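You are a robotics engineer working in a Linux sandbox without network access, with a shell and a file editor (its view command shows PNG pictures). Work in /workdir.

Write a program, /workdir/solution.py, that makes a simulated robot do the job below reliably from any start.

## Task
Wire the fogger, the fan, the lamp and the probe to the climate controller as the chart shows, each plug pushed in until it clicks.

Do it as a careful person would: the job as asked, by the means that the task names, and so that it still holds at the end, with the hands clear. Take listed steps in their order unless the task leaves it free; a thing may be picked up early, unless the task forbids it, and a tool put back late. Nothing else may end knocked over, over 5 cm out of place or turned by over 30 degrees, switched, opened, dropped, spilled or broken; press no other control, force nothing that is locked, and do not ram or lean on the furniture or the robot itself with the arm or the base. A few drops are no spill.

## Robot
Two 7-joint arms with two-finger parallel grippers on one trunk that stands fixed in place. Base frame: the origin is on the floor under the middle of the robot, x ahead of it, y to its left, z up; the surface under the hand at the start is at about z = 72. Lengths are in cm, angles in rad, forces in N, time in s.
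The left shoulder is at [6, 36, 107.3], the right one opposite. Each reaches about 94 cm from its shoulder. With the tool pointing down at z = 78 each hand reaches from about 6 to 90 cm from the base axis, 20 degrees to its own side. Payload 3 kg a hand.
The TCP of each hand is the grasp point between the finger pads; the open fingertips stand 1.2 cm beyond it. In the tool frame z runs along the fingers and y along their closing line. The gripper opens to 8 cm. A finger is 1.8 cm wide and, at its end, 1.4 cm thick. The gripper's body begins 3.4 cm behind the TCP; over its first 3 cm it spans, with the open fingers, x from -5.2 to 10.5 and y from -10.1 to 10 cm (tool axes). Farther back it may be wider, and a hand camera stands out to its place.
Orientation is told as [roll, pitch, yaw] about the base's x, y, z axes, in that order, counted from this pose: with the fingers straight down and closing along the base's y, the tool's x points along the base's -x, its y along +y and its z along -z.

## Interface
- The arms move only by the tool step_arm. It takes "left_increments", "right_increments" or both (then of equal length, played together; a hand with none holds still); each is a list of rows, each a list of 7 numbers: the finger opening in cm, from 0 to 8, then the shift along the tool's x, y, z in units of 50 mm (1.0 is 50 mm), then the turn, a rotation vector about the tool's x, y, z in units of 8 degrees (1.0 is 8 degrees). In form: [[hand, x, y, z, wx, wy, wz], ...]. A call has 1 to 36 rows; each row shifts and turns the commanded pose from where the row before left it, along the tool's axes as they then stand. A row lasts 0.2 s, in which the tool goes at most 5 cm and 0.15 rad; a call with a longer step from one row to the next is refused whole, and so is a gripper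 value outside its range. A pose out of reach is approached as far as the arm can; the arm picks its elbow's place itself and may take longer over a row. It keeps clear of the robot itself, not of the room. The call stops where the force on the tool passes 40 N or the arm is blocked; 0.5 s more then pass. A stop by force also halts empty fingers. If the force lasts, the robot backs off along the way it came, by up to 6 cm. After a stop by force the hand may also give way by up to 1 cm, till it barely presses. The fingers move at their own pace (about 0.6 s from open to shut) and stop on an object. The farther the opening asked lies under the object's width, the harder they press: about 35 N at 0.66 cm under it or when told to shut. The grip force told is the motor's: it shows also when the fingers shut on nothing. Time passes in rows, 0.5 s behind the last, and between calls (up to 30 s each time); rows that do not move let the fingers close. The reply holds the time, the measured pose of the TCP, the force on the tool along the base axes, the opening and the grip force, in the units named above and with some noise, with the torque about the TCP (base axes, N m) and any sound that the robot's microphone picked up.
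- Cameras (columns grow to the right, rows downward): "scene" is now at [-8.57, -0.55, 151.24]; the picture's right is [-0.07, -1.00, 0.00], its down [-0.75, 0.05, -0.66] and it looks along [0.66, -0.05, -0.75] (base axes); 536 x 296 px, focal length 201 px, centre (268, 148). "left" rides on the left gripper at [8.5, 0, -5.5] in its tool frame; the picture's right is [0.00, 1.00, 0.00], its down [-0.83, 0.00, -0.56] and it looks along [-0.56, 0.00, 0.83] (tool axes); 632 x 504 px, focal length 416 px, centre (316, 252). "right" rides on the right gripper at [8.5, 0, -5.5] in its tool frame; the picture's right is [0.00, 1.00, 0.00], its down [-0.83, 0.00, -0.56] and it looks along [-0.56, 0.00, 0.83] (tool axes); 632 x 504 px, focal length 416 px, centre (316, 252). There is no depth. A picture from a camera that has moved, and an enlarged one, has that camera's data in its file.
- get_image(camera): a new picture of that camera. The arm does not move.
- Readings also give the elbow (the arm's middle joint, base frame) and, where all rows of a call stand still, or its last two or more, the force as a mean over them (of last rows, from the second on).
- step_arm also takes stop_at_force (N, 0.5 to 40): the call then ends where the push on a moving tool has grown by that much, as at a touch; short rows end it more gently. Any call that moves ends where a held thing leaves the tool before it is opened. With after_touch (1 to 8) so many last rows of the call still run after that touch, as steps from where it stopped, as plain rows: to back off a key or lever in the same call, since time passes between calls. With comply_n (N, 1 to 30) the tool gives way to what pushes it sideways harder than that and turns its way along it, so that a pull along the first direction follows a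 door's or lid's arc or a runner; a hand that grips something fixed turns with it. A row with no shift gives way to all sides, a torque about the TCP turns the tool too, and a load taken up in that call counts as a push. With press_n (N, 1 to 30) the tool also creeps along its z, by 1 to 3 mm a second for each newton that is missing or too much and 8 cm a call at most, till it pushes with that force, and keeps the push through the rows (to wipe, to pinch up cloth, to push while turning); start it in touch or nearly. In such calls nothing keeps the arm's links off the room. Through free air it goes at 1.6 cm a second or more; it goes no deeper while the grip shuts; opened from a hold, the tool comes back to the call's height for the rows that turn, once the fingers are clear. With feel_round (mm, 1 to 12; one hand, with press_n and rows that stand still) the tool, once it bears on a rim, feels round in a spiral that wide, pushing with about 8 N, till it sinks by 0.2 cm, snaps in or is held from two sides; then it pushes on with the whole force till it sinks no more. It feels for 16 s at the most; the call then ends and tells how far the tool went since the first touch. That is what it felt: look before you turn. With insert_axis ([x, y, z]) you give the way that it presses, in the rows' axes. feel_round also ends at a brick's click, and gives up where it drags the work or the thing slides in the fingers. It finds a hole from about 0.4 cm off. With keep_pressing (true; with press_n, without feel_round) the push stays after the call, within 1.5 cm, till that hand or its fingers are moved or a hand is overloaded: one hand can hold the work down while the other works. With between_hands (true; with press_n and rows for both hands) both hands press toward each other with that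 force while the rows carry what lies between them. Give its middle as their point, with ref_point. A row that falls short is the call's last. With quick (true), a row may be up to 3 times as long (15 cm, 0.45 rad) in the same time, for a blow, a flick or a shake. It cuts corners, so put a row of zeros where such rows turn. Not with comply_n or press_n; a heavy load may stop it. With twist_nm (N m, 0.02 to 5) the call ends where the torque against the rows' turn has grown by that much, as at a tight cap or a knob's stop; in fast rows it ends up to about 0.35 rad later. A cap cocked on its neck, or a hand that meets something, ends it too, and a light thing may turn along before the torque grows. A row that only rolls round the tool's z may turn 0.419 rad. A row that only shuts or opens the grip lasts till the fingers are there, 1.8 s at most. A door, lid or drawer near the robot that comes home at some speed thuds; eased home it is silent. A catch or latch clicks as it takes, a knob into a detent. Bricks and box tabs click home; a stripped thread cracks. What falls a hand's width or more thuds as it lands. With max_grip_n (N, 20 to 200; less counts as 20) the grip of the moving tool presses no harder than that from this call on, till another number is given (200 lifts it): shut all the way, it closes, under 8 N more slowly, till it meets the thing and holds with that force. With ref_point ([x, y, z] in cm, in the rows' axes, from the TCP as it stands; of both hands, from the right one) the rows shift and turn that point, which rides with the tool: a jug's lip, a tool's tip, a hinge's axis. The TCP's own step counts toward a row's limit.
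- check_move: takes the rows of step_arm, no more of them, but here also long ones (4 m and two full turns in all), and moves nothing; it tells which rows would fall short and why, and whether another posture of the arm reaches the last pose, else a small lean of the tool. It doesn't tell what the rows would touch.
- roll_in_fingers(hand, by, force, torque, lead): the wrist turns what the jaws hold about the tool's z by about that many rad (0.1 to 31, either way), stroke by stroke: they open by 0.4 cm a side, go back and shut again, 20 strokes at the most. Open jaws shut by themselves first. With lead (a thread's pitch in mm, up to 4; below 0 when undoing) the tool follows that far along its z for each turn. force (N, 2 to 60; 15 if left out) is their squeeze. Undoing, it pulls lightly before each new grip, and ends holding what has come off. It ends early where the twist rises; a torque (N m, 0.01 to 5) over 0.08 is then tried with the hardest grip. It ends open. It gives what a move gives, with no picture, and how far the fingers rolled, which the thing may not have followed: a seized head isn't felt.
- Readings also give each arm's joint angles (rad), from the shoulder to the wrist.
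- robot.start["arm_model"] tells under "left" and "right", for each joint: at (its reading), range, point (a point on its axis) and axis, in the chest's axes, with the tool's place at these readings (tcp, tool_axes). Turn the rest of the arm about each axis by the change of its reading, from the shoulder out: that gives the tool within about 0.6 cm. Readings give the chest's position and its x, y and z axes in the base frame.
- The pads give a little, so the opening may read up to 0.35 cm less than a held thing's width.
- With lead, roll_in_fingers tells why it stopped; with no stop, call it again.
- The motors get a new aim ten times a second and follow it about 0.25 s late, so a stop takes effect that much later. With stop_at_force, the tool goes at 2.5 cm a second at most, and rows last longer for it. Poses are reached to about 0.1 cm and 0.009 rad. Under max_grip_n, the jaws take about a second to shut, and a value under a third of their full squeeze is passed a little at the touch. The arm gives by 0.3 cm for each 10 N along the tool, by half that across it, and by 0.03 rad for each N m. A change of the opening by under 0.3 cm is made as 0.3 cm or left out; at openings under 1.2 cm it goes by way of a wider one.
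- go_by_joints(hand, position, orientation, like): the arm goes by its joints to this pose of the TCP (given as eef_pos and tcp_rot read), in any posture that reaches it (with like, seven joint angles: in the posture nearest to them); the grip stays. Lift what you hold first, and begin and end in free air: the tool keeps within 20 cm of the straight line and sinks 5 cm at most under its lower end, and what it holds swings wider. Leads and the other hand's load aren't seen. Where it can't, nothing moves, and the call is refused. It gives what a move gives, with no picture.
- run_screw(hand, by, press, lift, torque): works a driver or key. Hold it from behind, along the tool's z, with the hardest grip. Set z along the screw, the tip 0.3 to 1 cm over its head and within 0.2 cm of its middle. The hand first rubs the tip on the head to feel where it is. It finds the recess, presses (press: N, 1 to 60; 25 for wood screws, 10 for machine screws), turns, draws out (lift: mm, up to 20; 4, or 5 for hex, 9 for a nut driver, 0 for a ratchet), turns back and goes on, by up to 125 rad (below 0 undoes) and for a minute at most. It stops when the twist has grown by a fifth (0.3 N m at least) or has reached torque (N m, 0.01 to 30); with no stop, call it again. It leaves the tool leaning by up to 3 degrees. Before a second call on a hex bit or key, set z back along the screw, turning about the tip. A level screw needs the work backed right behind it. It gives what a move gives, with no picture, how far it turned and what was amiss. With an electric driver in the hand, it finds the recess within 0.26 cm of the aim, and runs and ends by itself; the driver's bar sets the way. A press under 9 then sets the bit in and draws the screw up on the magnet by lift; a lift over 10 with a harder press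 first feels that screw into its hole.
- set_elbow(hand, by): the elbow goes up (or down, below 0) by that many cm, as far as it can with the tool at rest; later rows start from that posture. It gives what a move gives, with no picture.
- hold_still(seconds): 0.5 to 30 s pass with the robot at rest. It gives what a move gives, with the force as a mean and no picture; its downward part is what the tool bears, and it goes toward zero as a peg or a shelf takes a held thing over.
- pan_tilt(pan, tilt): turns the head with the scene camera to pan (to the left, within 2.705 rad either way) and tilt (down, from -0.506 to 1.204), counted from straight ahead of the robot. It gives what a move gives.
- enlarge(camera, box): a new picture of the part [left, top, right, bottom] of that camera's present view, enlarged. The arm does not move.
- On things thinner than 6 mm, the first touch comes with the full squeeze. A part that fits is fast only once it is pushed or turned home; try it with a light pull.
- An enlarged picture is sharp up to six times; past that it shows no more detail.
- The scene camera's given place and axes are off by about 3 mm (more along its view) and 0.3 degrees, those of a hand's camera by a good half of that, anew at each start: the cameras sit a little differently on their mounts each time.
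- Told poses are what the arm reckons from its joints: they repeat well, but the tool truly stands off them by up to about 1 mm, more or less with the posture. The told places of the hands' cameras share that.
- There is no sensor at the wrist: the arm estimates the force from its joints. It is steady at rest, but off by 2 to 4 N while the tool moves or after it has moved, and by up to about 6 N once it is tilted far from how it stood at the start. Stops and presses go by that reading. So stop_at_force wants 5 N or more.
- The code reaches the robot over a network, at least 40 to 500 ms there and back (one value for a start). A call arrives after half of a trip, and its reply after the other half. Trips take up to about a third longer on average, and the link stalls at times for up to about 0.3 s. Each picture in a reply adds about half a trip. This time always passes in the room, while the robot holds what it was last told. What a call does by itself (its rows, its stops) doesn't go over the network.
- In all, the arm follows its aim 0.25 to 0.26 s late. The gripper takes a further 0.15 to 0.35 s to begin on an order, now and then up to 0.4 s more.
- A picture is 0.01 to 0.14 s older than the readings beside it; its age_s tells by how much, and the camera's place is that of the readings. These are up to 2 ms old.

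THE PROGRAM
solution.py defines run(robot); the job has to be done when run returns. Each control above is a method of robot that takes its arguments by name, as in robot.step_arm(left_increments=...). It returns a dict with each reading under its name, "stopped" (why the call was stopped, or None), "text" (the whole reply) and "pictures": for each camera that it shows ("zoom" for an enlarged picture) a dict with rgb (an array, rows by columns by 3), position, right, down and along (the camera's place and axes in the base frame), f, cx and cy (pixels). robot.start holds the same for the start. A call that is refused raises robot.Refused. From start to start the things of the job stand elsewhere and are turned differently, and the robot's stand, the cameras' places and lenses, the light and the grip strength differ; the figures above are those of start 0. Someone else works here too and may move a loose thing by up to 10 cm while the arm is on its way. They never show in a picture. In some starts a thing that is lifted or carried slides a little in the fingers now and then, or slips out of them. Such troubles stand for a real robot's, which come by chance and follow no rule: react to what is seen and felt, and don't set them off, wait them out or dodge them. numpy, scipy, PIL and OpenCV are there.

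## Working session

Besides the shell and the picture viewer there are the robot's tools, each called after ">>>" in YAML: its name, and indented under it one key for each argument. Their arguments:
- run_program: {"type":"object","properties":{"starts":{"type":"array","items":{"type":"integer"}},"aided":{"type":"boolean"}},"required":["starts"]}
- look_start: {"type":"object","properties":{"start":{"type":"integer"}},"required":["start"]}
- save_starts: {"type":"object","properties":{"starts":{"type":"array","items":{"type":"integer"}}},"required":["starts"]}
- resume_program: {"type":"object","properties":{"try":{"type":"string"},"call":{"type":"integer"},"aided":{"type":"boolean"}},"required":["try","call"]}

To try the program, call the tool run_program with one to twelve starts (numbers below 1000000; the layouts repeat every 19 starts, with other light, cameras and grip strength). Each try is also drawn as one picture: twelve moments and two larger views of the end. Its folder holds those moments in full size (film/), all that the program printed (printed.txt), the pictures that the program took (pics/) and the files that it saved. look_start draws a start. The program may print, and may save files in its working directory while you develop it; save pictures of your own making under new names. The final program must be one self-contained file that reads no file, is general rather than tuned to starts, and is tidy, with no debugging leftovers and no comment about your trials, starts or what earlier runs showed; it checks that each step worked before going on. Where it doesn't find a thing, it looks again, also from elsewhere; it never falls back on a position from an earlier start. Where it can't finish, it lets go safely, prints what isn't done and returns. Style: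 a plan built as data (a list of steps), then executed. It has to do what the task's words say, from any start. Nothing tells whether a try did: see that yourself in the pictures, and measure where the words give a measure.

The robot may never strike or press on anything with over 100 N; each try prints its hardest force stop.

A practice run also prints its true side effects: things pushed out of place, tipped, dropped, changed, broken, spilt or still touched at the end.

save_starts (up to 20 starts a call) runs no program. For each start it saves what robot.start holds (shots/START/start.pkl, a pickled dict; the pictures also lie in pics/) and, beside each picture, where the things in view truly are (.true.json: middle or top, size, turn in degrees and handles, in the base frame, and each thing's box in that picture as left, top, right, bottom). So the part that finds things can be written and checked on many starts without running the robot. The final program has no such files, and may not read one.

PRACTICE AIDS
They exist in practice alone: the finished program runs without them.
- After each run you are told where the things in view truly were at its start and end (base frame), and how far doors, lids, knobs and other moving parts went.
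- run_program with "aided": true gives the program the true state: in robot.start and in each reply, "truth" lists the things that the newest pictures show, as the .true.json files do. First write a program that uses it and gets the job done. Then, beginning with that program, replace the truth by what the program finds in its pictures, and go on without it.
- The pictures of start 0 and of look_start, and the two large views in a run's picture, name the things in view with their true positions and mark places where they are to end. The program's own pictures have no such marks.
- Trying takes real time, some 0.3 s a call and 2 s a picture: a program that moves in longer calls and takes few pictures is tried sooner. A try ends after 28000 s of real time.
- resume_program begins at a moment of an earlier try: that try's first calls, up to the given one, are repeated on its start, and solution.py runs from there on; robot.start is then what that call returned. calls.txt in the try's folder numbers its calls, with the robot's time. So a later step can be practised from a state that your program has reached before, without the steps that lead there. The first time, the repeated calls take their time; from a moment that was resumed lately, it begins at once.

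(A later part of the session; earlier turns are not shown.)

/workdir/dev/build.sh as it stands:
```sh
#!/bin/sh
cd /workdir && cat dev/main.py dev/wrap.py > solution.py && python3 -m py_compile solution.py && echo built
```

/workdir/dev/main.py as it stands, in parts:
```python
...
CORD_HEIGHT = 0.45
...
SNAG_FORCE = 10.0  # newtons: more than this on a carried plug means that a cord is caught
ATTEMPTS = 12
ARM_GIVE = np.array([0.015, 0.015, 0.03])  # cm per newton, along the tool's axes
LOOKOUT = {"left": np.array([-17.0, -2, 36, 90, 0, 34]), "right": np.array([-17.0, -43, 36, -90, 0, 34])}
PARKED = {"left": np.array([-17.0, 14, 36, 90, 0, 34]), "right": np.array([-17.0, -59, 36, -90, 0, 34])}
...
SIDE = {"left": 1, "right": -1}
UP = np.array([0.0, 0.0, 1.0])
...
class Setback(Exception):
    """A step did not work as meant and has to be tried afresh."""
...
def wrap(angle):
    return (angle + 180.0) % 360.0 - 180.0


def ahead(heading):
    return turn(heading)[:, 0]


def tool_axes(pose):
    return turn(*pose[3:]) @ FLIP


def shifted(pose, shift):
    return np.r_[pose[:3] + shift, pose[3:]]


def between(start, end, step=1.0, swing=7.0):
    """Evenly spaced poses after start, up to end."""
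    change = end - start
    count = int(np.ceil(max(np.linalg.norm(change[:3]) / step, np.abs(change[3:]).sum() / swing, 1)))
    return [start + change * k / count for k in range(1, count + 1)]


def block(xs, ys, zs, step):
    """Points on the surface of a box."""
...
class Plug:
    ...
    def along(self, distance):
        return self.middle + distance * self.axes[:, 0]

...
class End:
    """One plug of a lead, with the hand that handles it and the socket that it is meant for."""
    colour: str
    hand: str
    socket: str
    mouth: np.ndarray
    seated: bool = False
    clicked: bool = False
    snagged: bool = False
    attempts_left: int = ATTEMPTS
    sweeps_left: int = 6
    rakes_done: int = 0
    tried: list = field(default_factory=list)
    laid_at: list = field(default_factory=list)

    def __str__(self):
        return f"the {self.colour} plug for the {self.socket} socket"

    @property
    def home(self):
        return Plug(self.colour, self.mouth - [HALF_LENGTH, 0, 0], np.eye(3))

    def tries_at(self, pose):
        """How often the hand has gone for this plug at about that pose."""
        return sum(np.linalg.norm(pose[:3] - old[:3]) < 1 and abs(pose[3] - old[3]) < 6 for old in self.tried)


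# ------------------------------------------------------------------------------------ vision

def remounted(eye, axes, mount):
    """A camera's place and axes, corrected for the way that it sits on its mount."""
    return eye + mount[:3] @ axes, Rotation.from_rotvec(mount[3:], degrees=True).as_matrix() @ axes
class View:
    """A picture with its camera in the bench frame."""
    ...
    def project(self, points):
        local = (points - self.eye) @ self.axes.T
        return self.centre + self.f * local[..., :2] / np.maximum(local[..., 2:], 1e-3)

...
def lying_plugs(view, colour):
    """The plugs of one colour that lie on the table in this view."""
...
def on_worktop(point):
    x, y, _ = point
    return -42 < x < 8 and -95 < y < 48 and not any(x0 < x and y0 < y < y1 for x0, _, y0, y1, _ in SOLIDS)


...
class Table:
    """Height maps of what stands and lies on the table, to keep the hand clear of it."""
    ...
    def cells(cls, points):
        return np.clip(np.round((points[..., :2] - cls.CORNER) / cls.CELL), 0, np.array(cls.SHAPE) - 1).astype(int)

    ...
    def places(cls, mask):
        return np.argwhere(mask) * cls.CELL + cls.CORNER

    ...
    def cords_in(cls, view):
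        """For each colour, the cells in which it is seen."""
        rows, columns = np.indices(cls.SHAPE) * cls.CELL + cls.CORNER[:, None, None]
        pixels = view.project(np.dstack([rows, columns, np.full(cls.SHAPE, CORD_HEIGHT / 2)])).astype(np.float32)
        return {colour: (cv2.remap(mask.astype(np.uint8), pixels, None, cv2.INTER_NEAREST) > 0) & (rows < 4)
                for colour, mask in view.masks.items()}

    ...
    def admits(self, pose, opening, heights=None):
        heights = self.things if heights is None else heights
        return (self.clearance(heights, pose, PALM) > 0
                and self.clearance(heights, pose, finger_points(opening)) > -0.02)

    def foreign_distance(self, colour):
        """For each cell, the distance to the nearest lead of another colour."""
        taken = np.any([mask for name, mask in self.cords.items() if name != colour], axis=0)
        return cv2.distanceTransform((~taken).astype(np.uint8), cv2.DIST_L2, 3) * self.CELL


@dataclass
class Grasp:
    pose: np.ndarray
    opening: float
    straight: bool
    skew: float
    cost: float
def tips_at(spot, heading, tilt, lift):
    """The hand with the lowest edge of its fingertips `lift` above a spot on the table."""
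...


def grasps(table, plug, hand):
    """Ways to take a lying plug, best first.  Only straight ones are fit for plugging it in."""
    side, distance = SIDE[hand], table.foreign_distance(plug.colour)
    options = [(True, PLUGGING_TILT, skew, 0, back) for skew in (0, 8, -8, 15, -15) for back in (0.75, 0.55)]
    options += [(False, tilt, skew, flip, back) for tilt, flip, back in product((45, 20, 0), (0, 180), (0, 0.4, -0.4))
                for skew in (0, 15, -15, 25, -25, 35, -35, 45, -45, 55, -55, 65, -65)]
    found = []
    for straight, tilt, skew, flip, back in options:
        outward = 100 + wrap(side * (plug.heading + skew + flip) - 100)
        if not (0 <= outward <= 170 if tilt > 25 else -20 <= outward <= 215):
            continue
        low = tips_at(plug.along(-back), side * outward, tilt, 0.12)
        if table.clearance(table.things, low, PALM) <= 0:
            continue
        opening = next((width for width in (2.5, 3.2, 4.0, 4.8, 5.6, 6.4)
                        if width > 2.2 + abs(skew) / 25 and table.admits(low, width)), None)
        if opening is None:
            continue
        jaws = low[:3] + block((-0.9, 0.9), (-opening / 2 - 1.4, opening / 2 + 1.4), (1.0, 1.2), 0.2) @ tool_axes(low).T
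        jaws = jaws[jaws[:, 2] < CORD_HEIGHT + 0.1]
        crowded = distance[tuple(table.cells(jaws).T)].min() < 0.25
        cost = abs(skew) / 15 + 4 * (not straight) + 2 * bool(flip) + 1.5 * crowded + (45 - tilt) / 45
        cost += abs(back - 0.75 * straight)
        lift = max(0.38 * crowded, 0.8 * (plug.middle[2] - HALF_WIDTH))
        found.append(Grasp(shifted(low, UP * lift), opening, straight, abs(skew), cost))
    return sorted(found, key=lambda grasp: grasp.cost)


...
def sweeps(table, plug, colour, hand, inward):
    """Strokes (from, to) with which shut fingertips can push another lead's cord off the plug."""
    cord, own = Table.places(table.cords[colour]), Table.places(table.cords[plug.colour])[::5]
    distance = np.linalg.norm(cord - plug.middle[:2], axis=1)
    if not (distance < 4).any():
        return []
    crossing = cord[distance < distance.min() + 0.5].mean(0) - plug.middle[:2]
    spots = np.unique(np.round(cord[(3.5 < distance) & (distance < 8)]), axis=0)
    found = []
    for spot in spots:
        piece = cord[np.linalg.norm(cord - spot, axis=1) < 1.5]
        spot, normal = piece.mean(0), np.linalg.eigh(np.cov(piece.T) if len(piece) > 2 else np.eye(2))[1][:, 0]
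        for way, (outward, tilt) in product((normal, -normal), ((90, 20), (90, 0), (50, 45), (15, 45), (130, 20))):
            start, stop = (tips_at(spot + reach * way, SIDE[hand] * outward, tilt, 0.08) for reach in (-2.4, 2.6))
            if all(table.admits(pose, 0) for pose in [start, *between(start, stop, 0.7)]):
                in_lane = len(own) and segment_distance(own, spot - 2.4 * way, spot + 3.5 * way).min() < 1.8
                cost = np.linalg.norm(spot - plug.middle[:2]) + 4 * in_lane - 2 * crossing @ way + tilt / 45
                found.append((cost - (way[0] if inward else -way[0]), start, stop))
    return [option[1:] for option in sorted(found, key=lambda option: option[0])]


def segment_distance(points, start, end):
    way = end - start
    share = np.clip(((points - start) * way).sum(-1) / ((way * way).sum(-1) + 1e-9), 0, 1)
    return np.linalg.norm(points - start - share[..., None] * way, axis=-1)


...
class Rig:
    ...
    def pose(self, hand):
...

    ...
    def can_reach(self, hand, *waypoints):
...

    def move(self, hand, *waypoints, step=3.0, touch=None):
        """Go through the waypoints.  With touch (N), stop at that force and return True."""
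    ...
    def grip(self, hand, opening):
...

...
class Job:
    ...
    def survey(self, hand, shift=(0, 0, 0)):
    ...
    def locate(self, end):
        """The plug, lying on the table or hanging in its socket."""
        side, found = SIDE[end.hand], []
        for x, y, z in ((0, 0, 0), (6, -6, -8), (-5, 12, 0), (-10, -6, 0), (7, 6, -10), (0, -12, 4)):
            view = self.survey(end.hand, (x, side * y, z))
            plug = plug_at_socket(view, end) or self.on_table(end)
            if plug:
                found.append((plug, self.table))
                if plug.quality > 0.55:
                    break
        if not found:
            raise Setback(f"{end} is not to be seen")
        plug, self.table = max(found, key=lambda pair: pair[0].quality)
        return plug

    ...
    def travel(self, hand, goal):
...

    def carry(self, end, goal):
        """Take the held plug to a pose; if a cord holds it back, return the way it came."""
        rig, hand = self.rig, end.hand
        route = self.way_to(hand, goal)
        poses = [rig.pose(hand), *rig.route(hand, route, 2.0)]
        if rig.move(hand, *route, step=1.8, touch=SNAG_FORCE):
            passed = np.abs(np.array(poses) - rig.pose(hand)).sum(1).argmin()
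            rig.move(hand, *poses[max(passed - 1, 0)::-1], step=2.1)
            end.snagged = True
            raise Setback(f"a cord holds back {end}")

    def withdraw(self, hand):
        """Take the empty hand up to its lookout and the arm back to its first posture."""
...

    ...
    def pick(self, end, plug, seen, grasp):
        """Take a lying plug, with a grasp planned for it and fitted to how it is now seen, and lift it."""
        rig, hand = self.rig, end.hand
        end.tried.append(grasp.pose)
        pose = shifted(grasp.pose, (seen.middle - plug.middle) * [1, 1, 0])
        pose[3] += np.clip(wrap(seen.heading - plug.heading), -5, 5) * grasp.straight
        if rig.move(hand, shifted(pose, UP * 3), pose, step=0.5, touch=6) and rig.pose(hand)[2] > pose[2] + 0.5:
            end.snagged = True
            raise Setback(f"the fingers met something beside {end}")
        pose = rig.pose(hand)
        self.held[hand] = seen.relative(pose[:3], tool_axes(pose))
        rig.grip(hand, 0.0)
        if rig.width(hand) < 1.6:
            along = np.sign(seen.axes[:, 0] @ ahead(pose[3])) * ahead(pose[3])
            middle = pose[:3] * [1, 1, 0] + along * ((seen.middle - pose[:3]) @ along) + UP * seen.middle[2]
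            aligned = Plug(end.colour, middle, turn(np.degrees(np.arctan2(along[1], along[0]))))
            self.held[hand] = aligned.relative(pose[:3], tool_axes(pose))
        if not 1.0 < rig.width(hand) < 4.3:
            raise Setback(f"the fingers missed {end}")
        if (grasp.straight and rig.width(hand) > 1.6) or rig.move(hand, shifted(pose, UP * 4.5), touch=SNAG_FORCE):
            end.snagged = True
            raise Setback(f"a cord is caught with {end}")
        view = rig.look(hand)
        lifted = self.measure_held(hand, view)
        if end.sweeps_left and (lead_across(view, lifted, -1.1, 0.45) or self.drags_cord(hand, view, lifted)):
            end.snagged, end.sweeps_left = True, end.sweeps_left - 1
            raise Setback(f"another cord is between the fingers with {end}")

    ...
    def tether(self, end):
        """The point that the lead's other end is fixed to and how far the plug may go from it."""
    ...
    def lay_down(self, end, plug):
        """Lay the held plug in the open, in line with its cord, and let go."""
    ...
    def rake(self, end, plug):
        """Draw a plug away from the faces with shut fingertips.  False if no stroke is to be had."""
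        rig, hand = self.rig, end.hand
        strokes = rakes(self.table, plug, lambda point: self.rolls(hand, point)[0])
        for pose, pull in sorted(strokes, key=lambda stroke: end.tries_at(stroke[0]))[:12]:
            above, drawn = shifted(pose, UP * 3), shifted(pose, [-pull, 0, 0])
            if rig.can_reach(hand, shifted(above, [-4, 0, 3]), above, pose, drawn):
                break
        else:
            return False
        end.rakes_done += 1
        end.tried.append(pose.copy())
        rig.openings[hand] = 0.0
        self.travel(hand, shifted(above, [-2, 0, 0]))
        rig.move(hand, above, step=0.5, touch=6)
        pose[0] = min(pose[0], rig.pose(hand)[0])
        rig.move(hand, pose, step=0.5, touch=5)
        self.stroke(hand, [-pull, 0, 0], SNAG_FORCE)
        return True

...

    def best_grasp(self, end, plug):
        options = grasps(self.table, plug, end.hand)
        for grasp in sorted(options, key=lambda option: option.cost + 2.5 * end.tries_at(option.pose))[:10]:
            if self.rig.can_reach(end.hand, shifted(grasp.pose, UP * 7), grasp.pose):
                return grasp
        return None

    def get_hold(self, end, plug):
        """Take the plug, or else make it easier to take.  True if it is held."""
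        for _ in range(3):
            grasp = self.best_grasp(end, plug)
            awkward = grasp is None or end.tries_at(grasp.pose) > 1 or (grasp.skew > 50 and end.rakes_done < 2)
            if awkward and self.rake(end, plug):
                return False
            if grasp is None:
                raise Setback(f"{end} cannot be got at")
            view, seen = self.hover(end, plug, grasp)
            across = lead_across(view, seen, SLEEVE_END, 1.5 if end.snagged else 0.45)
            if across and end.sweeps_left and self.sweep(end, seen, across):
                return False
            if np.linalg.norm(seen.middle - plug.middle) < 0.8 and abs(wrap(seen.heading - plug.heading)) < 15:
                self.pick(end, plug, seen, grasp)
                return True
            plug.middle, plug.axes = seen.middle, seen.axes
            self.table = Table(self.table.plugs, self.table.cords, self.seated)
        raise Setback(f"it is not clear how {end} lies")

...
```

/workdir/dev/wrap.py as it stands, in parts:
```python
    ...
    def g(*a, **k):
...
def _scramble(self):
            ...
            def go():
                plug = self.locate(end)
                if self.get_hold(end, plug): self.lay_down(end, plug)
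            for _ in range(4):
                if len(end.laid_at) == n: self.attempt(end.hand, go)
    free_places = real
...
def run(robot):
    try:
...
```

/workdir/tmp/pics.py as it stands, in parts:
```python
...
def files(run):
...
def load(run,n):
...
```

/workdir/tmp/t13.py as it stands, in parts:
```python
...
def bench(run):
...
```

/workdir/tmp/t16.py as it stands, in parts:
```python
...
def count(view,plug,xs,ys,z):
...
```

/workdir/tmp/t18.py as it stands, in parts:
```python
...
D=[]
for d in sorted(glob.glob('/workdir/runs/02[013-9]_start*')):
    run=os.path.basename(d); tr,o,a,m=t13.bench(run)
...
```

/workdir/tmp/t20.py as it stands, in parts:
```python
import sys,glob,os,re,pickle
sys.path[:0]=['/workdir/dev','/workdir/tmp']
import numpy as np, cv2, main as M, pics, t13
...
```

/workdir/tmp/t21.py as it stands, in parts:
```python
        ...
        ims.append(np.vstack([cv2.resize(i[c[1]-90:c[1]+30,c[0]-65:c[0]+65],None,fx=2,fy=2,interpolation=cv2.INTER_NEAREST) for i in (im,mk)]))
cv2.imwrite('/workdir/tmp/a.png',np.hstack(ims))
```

```bash
cd /workdir && cat > tmp/mont.py <<'EOF'
"""mont.py RUN:call,call RUN:call ... -> tmp/a.png (nearest picture to each call)"""
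import sys,glob,os,cv2,numpy as np
sys.path[:0]=['/workdir/tmp']; import pics
L=[]
for a in sys.argv[1:]:
    r,ns=a.split(':'); run=os.path.basename(glob.glob('/workdir/runs/'+r+'*')[0]); F=pics.files(run)
    for n in ns.split(','):
        k=min(F,key=lambda m:abs(m-int(n))); L.append((run[-4:],k,F[k]))
n=2 if len(L)<=4 else 3 if len(L)<=9 else 4; w=min(632,1500//n); h=w*504//632; out=[]
for r,k,f in L:
    im=cv2.resize(cv2.imread(f),(w,h),interpolation=cv2.INTER_AREA); cv2.putText(im,f"{r} {k}",(5,20),0,0.6,(0,0,255),2); out.append(im)
while len(out)%n: out.append(out[0]*0)
cv2.imwrite('/workdir/tmp/a.png',np.vstack([np.hstack(out[i:i+n]) for i in range(0,len(out),n)]))
EOF
python3 tmp/mont.py 028_start6004:229,245,247 028_start6006:226,230,247 028_start6007:267,298,333
```

```text
(no output)
```

View /workdir/tmp/a.png

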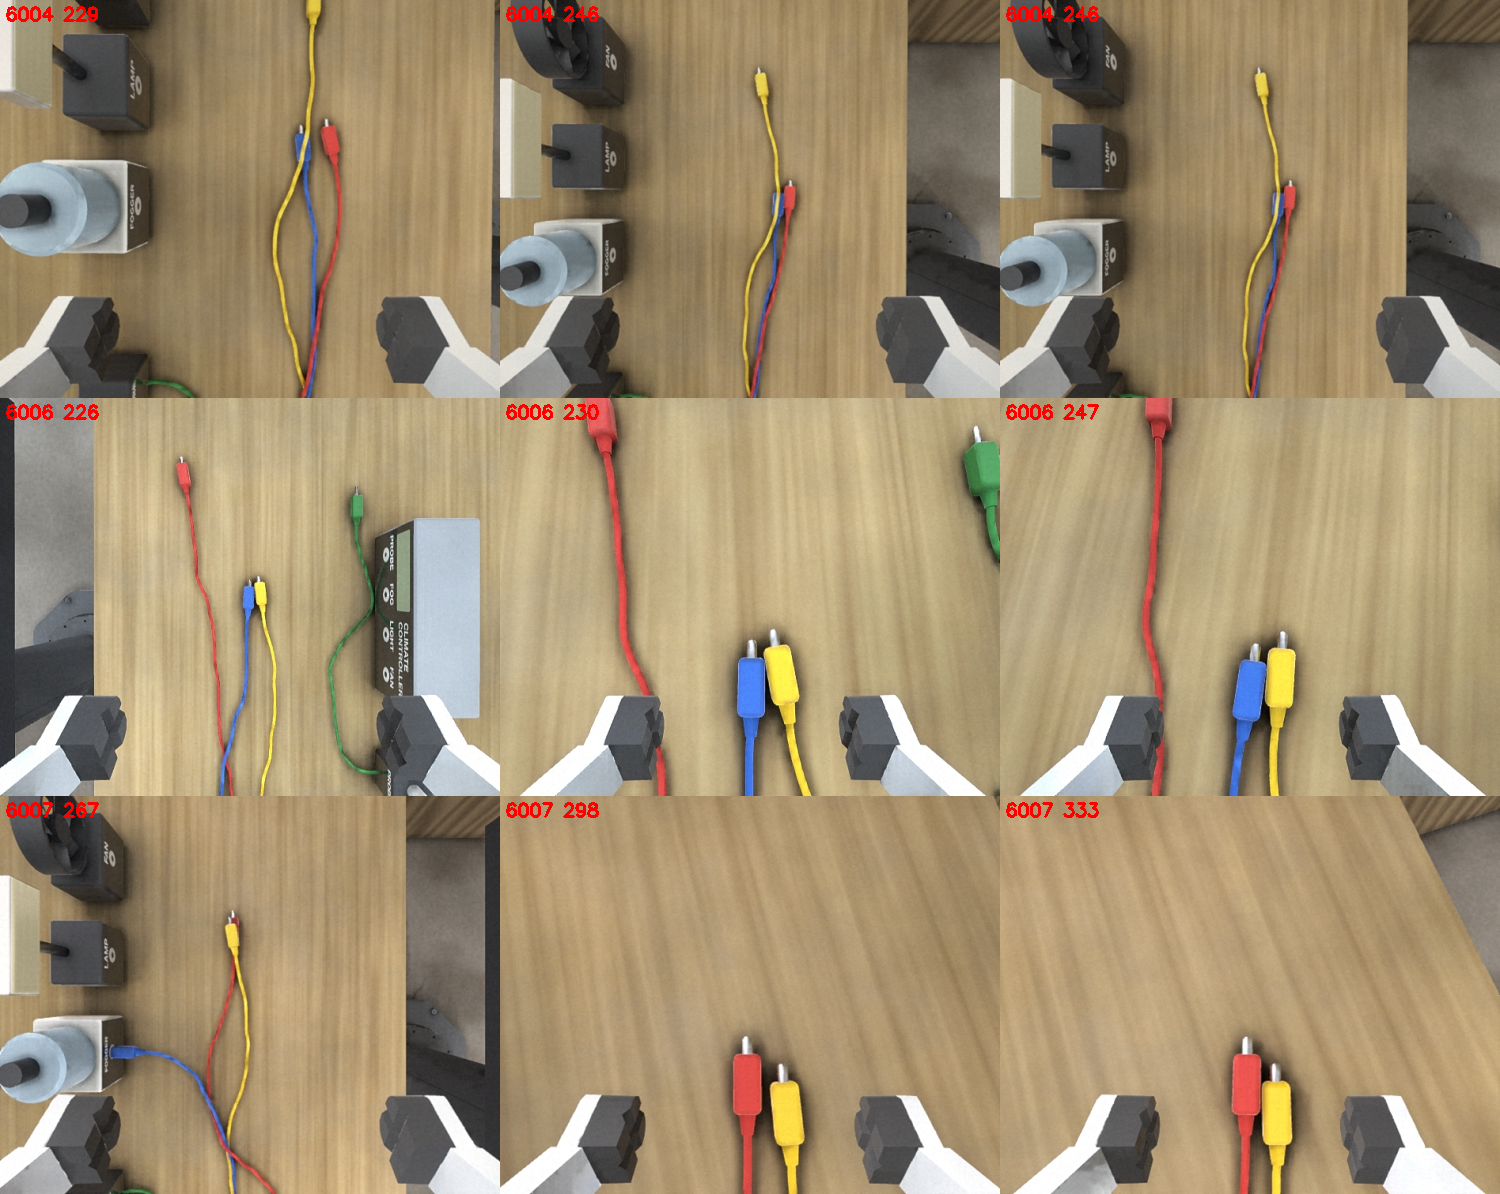

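```bash
cd /workdir && python3 - <<'EOF'
p='dev/main.py'; s=open(p).read()
def rep(old,new,n=1):
    global s
    assert s.count(old)==n,(s.count(old),old); s=s.replace(old,new)
rep('''ATTEMPTS = 12
''','''ATTEMPTS = 12
CORD_OPENING = 1.8
''')
rep('''    snagged: bool = False
    attempts_left: int = ATTEMPTS
    sweeps_left: int = 6
    rakes_done: int = 0
''','''    snagged: bool = False
    snags: int = 0
    nudges: int = 0
    attempts_left: int = ATTEMPTS
    sweeps_left: int = 6
''')
rep('''abs(pose[3] - old[3]) < 6 for old in self.tried)
''','''abs(pose[3] - old[3]) < 6 for old in self.tried)

    def snag(self, what):
        """Note that something got in this plug's way, and return that as a setback."""
        self.snagged, self.snags = True, self.snags + 1
        return Setback(f"{what} {self}")
''')
rep('''            end.snagged = True
            raise Setback(f"a cord holds back {end}")''','''            raise end.snag("a cord holds back")''')
rep('''            end.snagged = True
            raise Setback(f"the fingers met something beside {end}")''','''            raise end.snag("the fingers met something beside")''')
rep('''            raise Setback(f"the fingers missed {end}")
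        if (grasp.straight''','''            raise end.snag("the fingers missed")
        if (grasp.straight''')
rep('''            end.snagged = True
            raise Setback(f"a cord is caught with {end}")''','''            raise end.snag("something is caught with")''')
rep('''            end.snagged, end.sweeps_left = True, end.sweeps_left - 1
            raise Setback(f"another cord is between the fingers with {end}")''','''            end.sweeps_left -= 1
            raise end.snag("another cord is between the fingers with")''')
rep('''        return cv2.distanceTransform((~taken).astype(np.uint8), cv2.DIST_L2, 3) * self.CELL
''','''        return cv2.distanceTransform((~taken).astype(np.uint8), cv2.DIST_L2, 3) * self.CELL

    def cord_spots(self, colour):
        """Points along a cord, each with the cord's direction there."""
        cord = self.places(self.cords[colour])
        pieces = [cord[np.linalg.norm(cord - spot, axis=1) < 1.5] for spot in np.unique(np.round(cord), axis=0)]
        return [(piece.mean(0), np.linalg.eigh(np.cov(piece.T))[1][:, 1]) for piece in pieces
                if len(piece) > 40 and on_worktop(np.r_[piece.mean(0), 0])]
''')
rep('''def grasps(table, plug, hand):
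    """Ways to take a lying plug, best first.  Only straight ones are fit for plugging it in."""
    side, distance = SIDE[hand], table.foreign_distance(plug.colour)
''','''def facing(hand, heading, tilt):
    """A heading as this hand's wrist counts it, or None if it does not turn that far."""
    outward = 100 + wrap(SIDE[hand] * heading - 100)
    low, high = (0, 170) if tilt > 25 else (-20, 215)
    return SIDE[hand] * outward if low <= outward <= high else None


def footprint(pose, half_width):
    """The cells in which the fingertips, or the gap between them, come down to a cord's height."""
    points = pose[:3] + block((-0.9, 0.9), (-half_width, half_width), (1.0, 1.2), 0.2) @ tool_axes(pose).T
    return tuple(Table.cells(points[points[:, 2] < CORD_HEIGHT + 0.1]).T)


def grasps(table, plug, hand):
    """Ways to take a lying plug, best first.  Only straight ones are fit for plugging it in."""
    distance = table.foreign_distance(plug.colour)
    neighbours = Table([other for other in table.plugs if other.colour != plug.colour]).things
''')
rep('''        outward = 100 + wrap(side * (plug.heading + skew + flip) - 100)
        if not (0 <= outward <= 170 if tilt > 25 else -20 <= outward <= 215):
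            continue
        low = tips_at(plug.along(-back), side * outward, tilt, 0.12)
''','''        heading = facing(hand, plug.heading + skew + flip, tilt)
        if heading is None:
            continue
        low = tips_at(plug.along(-back), heading, tilt, 0.12)
''')
rep('''        if opening is None:
            continue
        jaws = low[:3] + block((-0.9, 0.9), (-opening / 2 - 1.4, opening / 2 + 1.4), (1.0, 1.2), 0.2) @ tool_axes(low).T
        jaws = jaws[jaws[:, 2] < CORD_HEIGHT + 0.1]
        crowded = distance[tuple(table.cells(jaws).T)].min() < 0.25
''','''        if opening is None or not all(table.admits(low, width, neighbours) for width in np.arange(2.5, opening, 1.5)):
            continue
        crowded = distance[footprint(low, opening / 2 + 1.4)].min() < 0.25
''')
rep('''    spots = np.unique(np.round(cord[(3.5 < distance) & (distance < 8)]), axis=0)
    found = []
    for spot in spots:
        piece = cord[np.linalg.norm(cord - spot, axis=1) < 1.5]
        spot, normal = piece.mean(0), np.linalg.eigh(np.cov(piece.T) if len(piece) > 2 else np.eye(2))[1][:, 0]
        for way,''','''    found = []
    for spot, course in table.cord_spots(colour):
        if not 3.5 < np.linalg.norm(spot - plug.middle[:2]) < 8:
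            continue
        normal = course[::-1] * [1, -1]
        for way,''')
rep('''def segment_distance(points, start, end):''','''def tows(table, colour, plug_at, hand):
    """Ways (from, to) to pinch a cord and draw its plug into the clear, best first."""
    distance, found = table.foreign_distance(colour), []
    for spot, course in table.cord_spots(colour):
        length = np.linalg.norm(spot - plug_at)
        if not 4.5 < length < 35:
            continue
        away = np.degrees(np.arctan2(*course[::-1] * np.copysign(1, course @ (spot - plug_at))))
        holds = []
        for tilt, skew, flip in product((0, 45), (0, 30, -30, 55, -55), (0, 180)):
            heading = facing(hand, away + skew + flip, 45)
            start = None if heading is None else tips_at(spot, heading, tilt, 0.06)
            if start is not None and table.admits(start, CORD_OPENING):
                between_tips, under_tips = (distance[footprint(start, CORD_OPENING / 2 + more)].min() < 0.25
                                            for more in (0, 1.4))
                holds.append((length / 4 + abs(skew) / 25 + tilt / 30 + 6 * between_tips + 4 * under_tips, start))
        for (cost, start), bend in product(sorted(holds, key=lambda hold: hold[0])[:1], (0, 35, -35, 70, -70)):
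            shift = 8 * ahead(away + bend)
            taut = spot + shift[:2] - plug_at
            drawn = taut * max(0, 1 - length / np.linalg.norm(taut))
            goal = plug_at + drawn
            if spot[0] + shift[0] > -31 and all(map(lambda pose: table.admits(pose, CORD_OPENING + 0.6, table.fixed),
                                                    between(start, shifted(start, shift)))):
                cost += 0.3 * max(goal[0] + 13, 0) - min(distance[tuple(table.cells(goal))], 3)
                found.append((cost - min(np.linalg.norm(drawn), 6), start, shifted(start, shift)))
    return [option[1:] for option in sorted(found, key=lambda option: option[0])]


def segment_distance(points, start, end):''')
rep('''        """The plug, lying on the table or hanging in its socket."""''','''        """The plug, lying on the table or hanging in its socket; None if it is not to be seen."""''')
rep('''        if not found:
            raise Setback(f"{end} is not to be seen")
''','''        if not found:
            return None
''')
rep('''        end.rakes_done += 1
''','')
rep('''    def best_grasp(self, end, plug):''','''    def tow(self, end, plug_at):
        """Draw a plug into the clear by its cord.  False if no hold on the cord is to be had."""
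        rig, hand = self.rig, end.hand
        ways = tows(self.table, end.colour, plug_at, hand)
        for start, stop in sorted(ways, key=lambda way: end.tries_at(way[0]))[:12]:
            if rig.can_reach(hand, shifted(start, UP * 7), start, stop):
                break
        else:
            return False
        end.tried.append(start)
        rig.openings[hand] = CORD_OPENING
        self.travel(hand, shifted(start, UP * 7))
        rig.move(hand, shifted(start, UP * 2), start, step=0.5, touch=5)
        rig.grip(hand, 0.0)
        try:
            rig.move(hand, shifted(start, UP * 2), shifted(stop, UP * 2), shifted(stop, UP * 0.8),
                     step=1.0, touch=SNAG_FORCE)
        finally:
            rig.grip(hand, CORD_OPENING + 0.6)
        self.withdraw(hand)
        return True

    def dislodge(self, end, plug):
        """Rake a plug that lies by the row; tow one that lies in the open or that raking does not free."""
        end.snagged, end.snags, end.nudges = False, 0, end.nudges + 1
        if plug.middle[0] > -10 and end.nudges % 4:
            return self.rake(end, plug) or self.tow(end, plug.middle[:2])
        return self.tow(end, plug.middle[:2]) or self.rake(end, plug)

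    def uncover(self, end):
        """Tow a plug that is not to be made out, from where its cord ends."""
        self.survey(end.hand)
        anchor = (self.tether(end) or [np.array([-15, -30 - 40 * SIDE[end.hand]])])[0]
        spots = [spot for spot, _ in self.table.cord_spots(end.colour)]
        if not (spots and self.tow(end, max(spots, key=lambda spot: np.linalg.norm(spot - anchor)))):
            raise Setback(f"{end} is not to be seen")

    def best_grasp(self, end, plug):''')
rep('''            awkward = grasp is None or end.tries_at(grasp.pose) > 1 or (grasp.skew > 50 and end.rakes_done < 2)
            if awkward and self.rake(end, plug):
''','''            awkward = grasp is None or (grasp.skew > 50 and end.nudges < 2)
            if (awkward or end.tries_at(grasp.pose) > 1 or end.snags > 2) and self.dislodge(end, plug):
''')
rep('''        plug = self.locate(end)
        if plug.middle[2]''','''        plug = self.locate(end)
        if plug is None:
            return self.uncover(end)
        if plug.middle[2]''')
open(p,'w').write(s)
w='dev/wrap.py'; t=open(w).read()
t=t.replace("if self.get_hold(end, plug): self.lay_down(end, plug)","if plug and self.get_hold(end, plug): self.lay_down(end, plug)")
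open(w,'w').write(t)
EOF
sh dev/build.sh && cat > tmp/t22.py <<'EOF'
"""t22.py RUN:call:hand:colour ... : planned grasp / tow on a survey picture"""
import sys,glob,os,time
sys.path[:0]=['/workdir/dev','/workdir/tmp']
import numpy as np, cv2, main as M, pics, t13
ims=[]
for a in sys.argv[1:]:
    r,n,hand,col=a.split(':'); run=os.path.basename(glob.glob('/workdir/runs/'+r+'*')[0]); tr,o,ax,m=t13.bench(run)
    F=pics.files(run); k=min(F,key=lambda q:abs(q-int(n))); v=M.View(pics.load(run,k),o,ax,m[hand])
    plugs=[p for c in v.masks for p in M.lying_plugs(v,c)]; T=M.Table(plugs,M.Table.cords_in(v))
    p=next((p for p in plugs if p.colour==col),None); t=time.time()
    if p: at=p.middle[:2]; g=M.grasps(T,p,hand); print(a,'grasps',len(g),[(round(x.cost,1),x.skew,x.opening) for x in g[:3]])
    else:
        anchor=np.array([-4,2.5]); at=max([s for s,_ in T.cord_spots(col)],key=lambda s:np.linalg.norm(s-anchor)); print(a,'unseen',at)
    W=M.tows(T,col,at,hand); print(len(W),round(time.time()-t,2),[np.round(w,1) for w in W[0]] if W else None)
    im=v.rgb[...,::-1].astype(np.uint8).copy(); P=lambda q:tuple(v.project(np.r_[q[:2],0.2]).astype(int))
    for s,e in W[:1]: cv2.arrowedLine(im,P(s),P(e),(255,255,255),2)
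    cv2.circle(im,P(at),5,(0,0,0),1); ims.append(cv2.resize(im,(480,383)))
while len(ims)%3: ims.append(ims[0]*0)
cv2.imwrite('/workdir/tmp/a.png',np.vstack([np.hstack(ims[i:i+3]) for i in range(0,len(ims),3)]))
EOF
python3 tmp/t22.py 028_start6004:227:right:blue 028_start6004:246:right:blue 028_start6006:226:left:blue 028_start6007:294:right:red 023_start4011:245:right:yellow 023_start4027:55:left:green
```

```text
built
028_start6004:227:right:blue unseen [-16.48       -47.20166667]
100 0.23 [array([-18. , -39. ,   1.3, -76.4,   0. ,   0. ]), array([-19.8, -31.2,   1.3, -76.4,   0. ,   0. ])]
028_start6004:246:right:blue unseen [-21.19130435 -46.73913043]
65 0.16 [array([-20.6, -39.9,   1.5, -35. ,   0. ,  45. ]), array([-13.1, -37.1,   1.5, -35. ,   0. ,  45. ])]
028_start6006:226:left:blue grasps 0 []
181 0.56 [array([-17.4,  -4. ,   1.3,  90. ,   0. ,   0. ]), array([-17.4, -12. ,   1.3,  90. ,   0. ,   0. ])]
028_start6007:294:right:red grasps 0 []
201 0.64 [array([ -16.5,  -48.2,    1.3, -111.1,    0. ,    0. ]), array([ -13.6,  -40.8,    1.3, -111.1,    0. ,    0. ])]
023_start4011:245:right:yellow grasps 0 []
156 0.44 [array([-16.7, -22.9,   1.3, -72.9,   0. ,   0. ]), array([-23. , -17.9,   1.3, -72.9,   0. ,   0. ])]
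023_start4027:55:left:green grasps 0 []
80 0.26 [array([-2.8,  7.7,  1.5,  3.4,  0. , 45. ]), array([-10.1,   4.5,   1.5,   3.4,   0. ,  45. ])]
```

View /workdir/tmp/a.png

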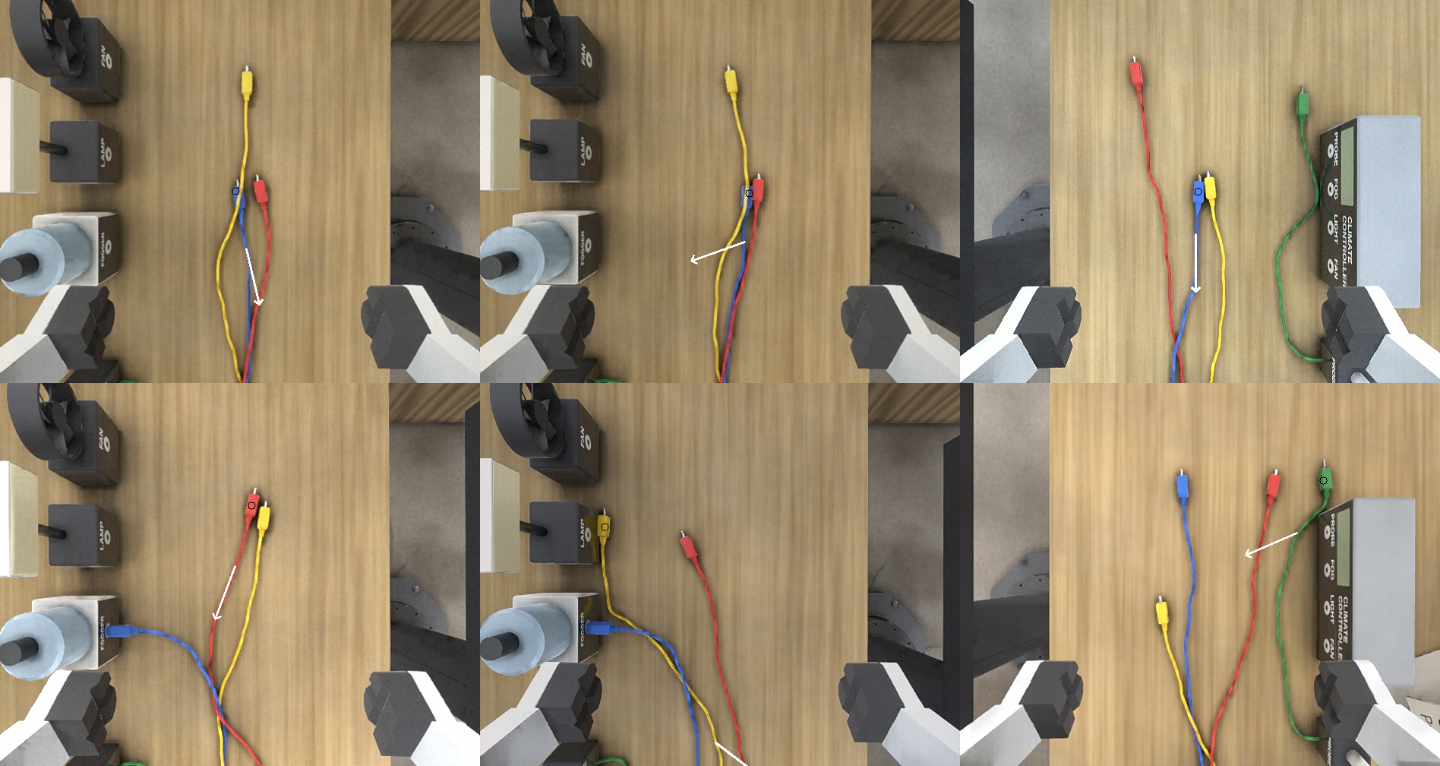

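```bash
cd /workdir && wc -l dev/main.py && cat dev/build.sh && awk 'length>120' dev/main.py | head; ls runs | tail -15
```

```text
1476 dev/main.py
#!/bin/sh
cd /workdir && cat dev/main.py dev/wrap.py > solution.py && python3 -m py_compile solution.py && echo built
024_start4030
024_start4046
025_start4011
026_start4021
027_start4021
028_start6004
028_start6005
028_start6006
028_start6007
028_start6008
028_start6010
028_start6011
028_start6012
028_start6014
028_start6016
```

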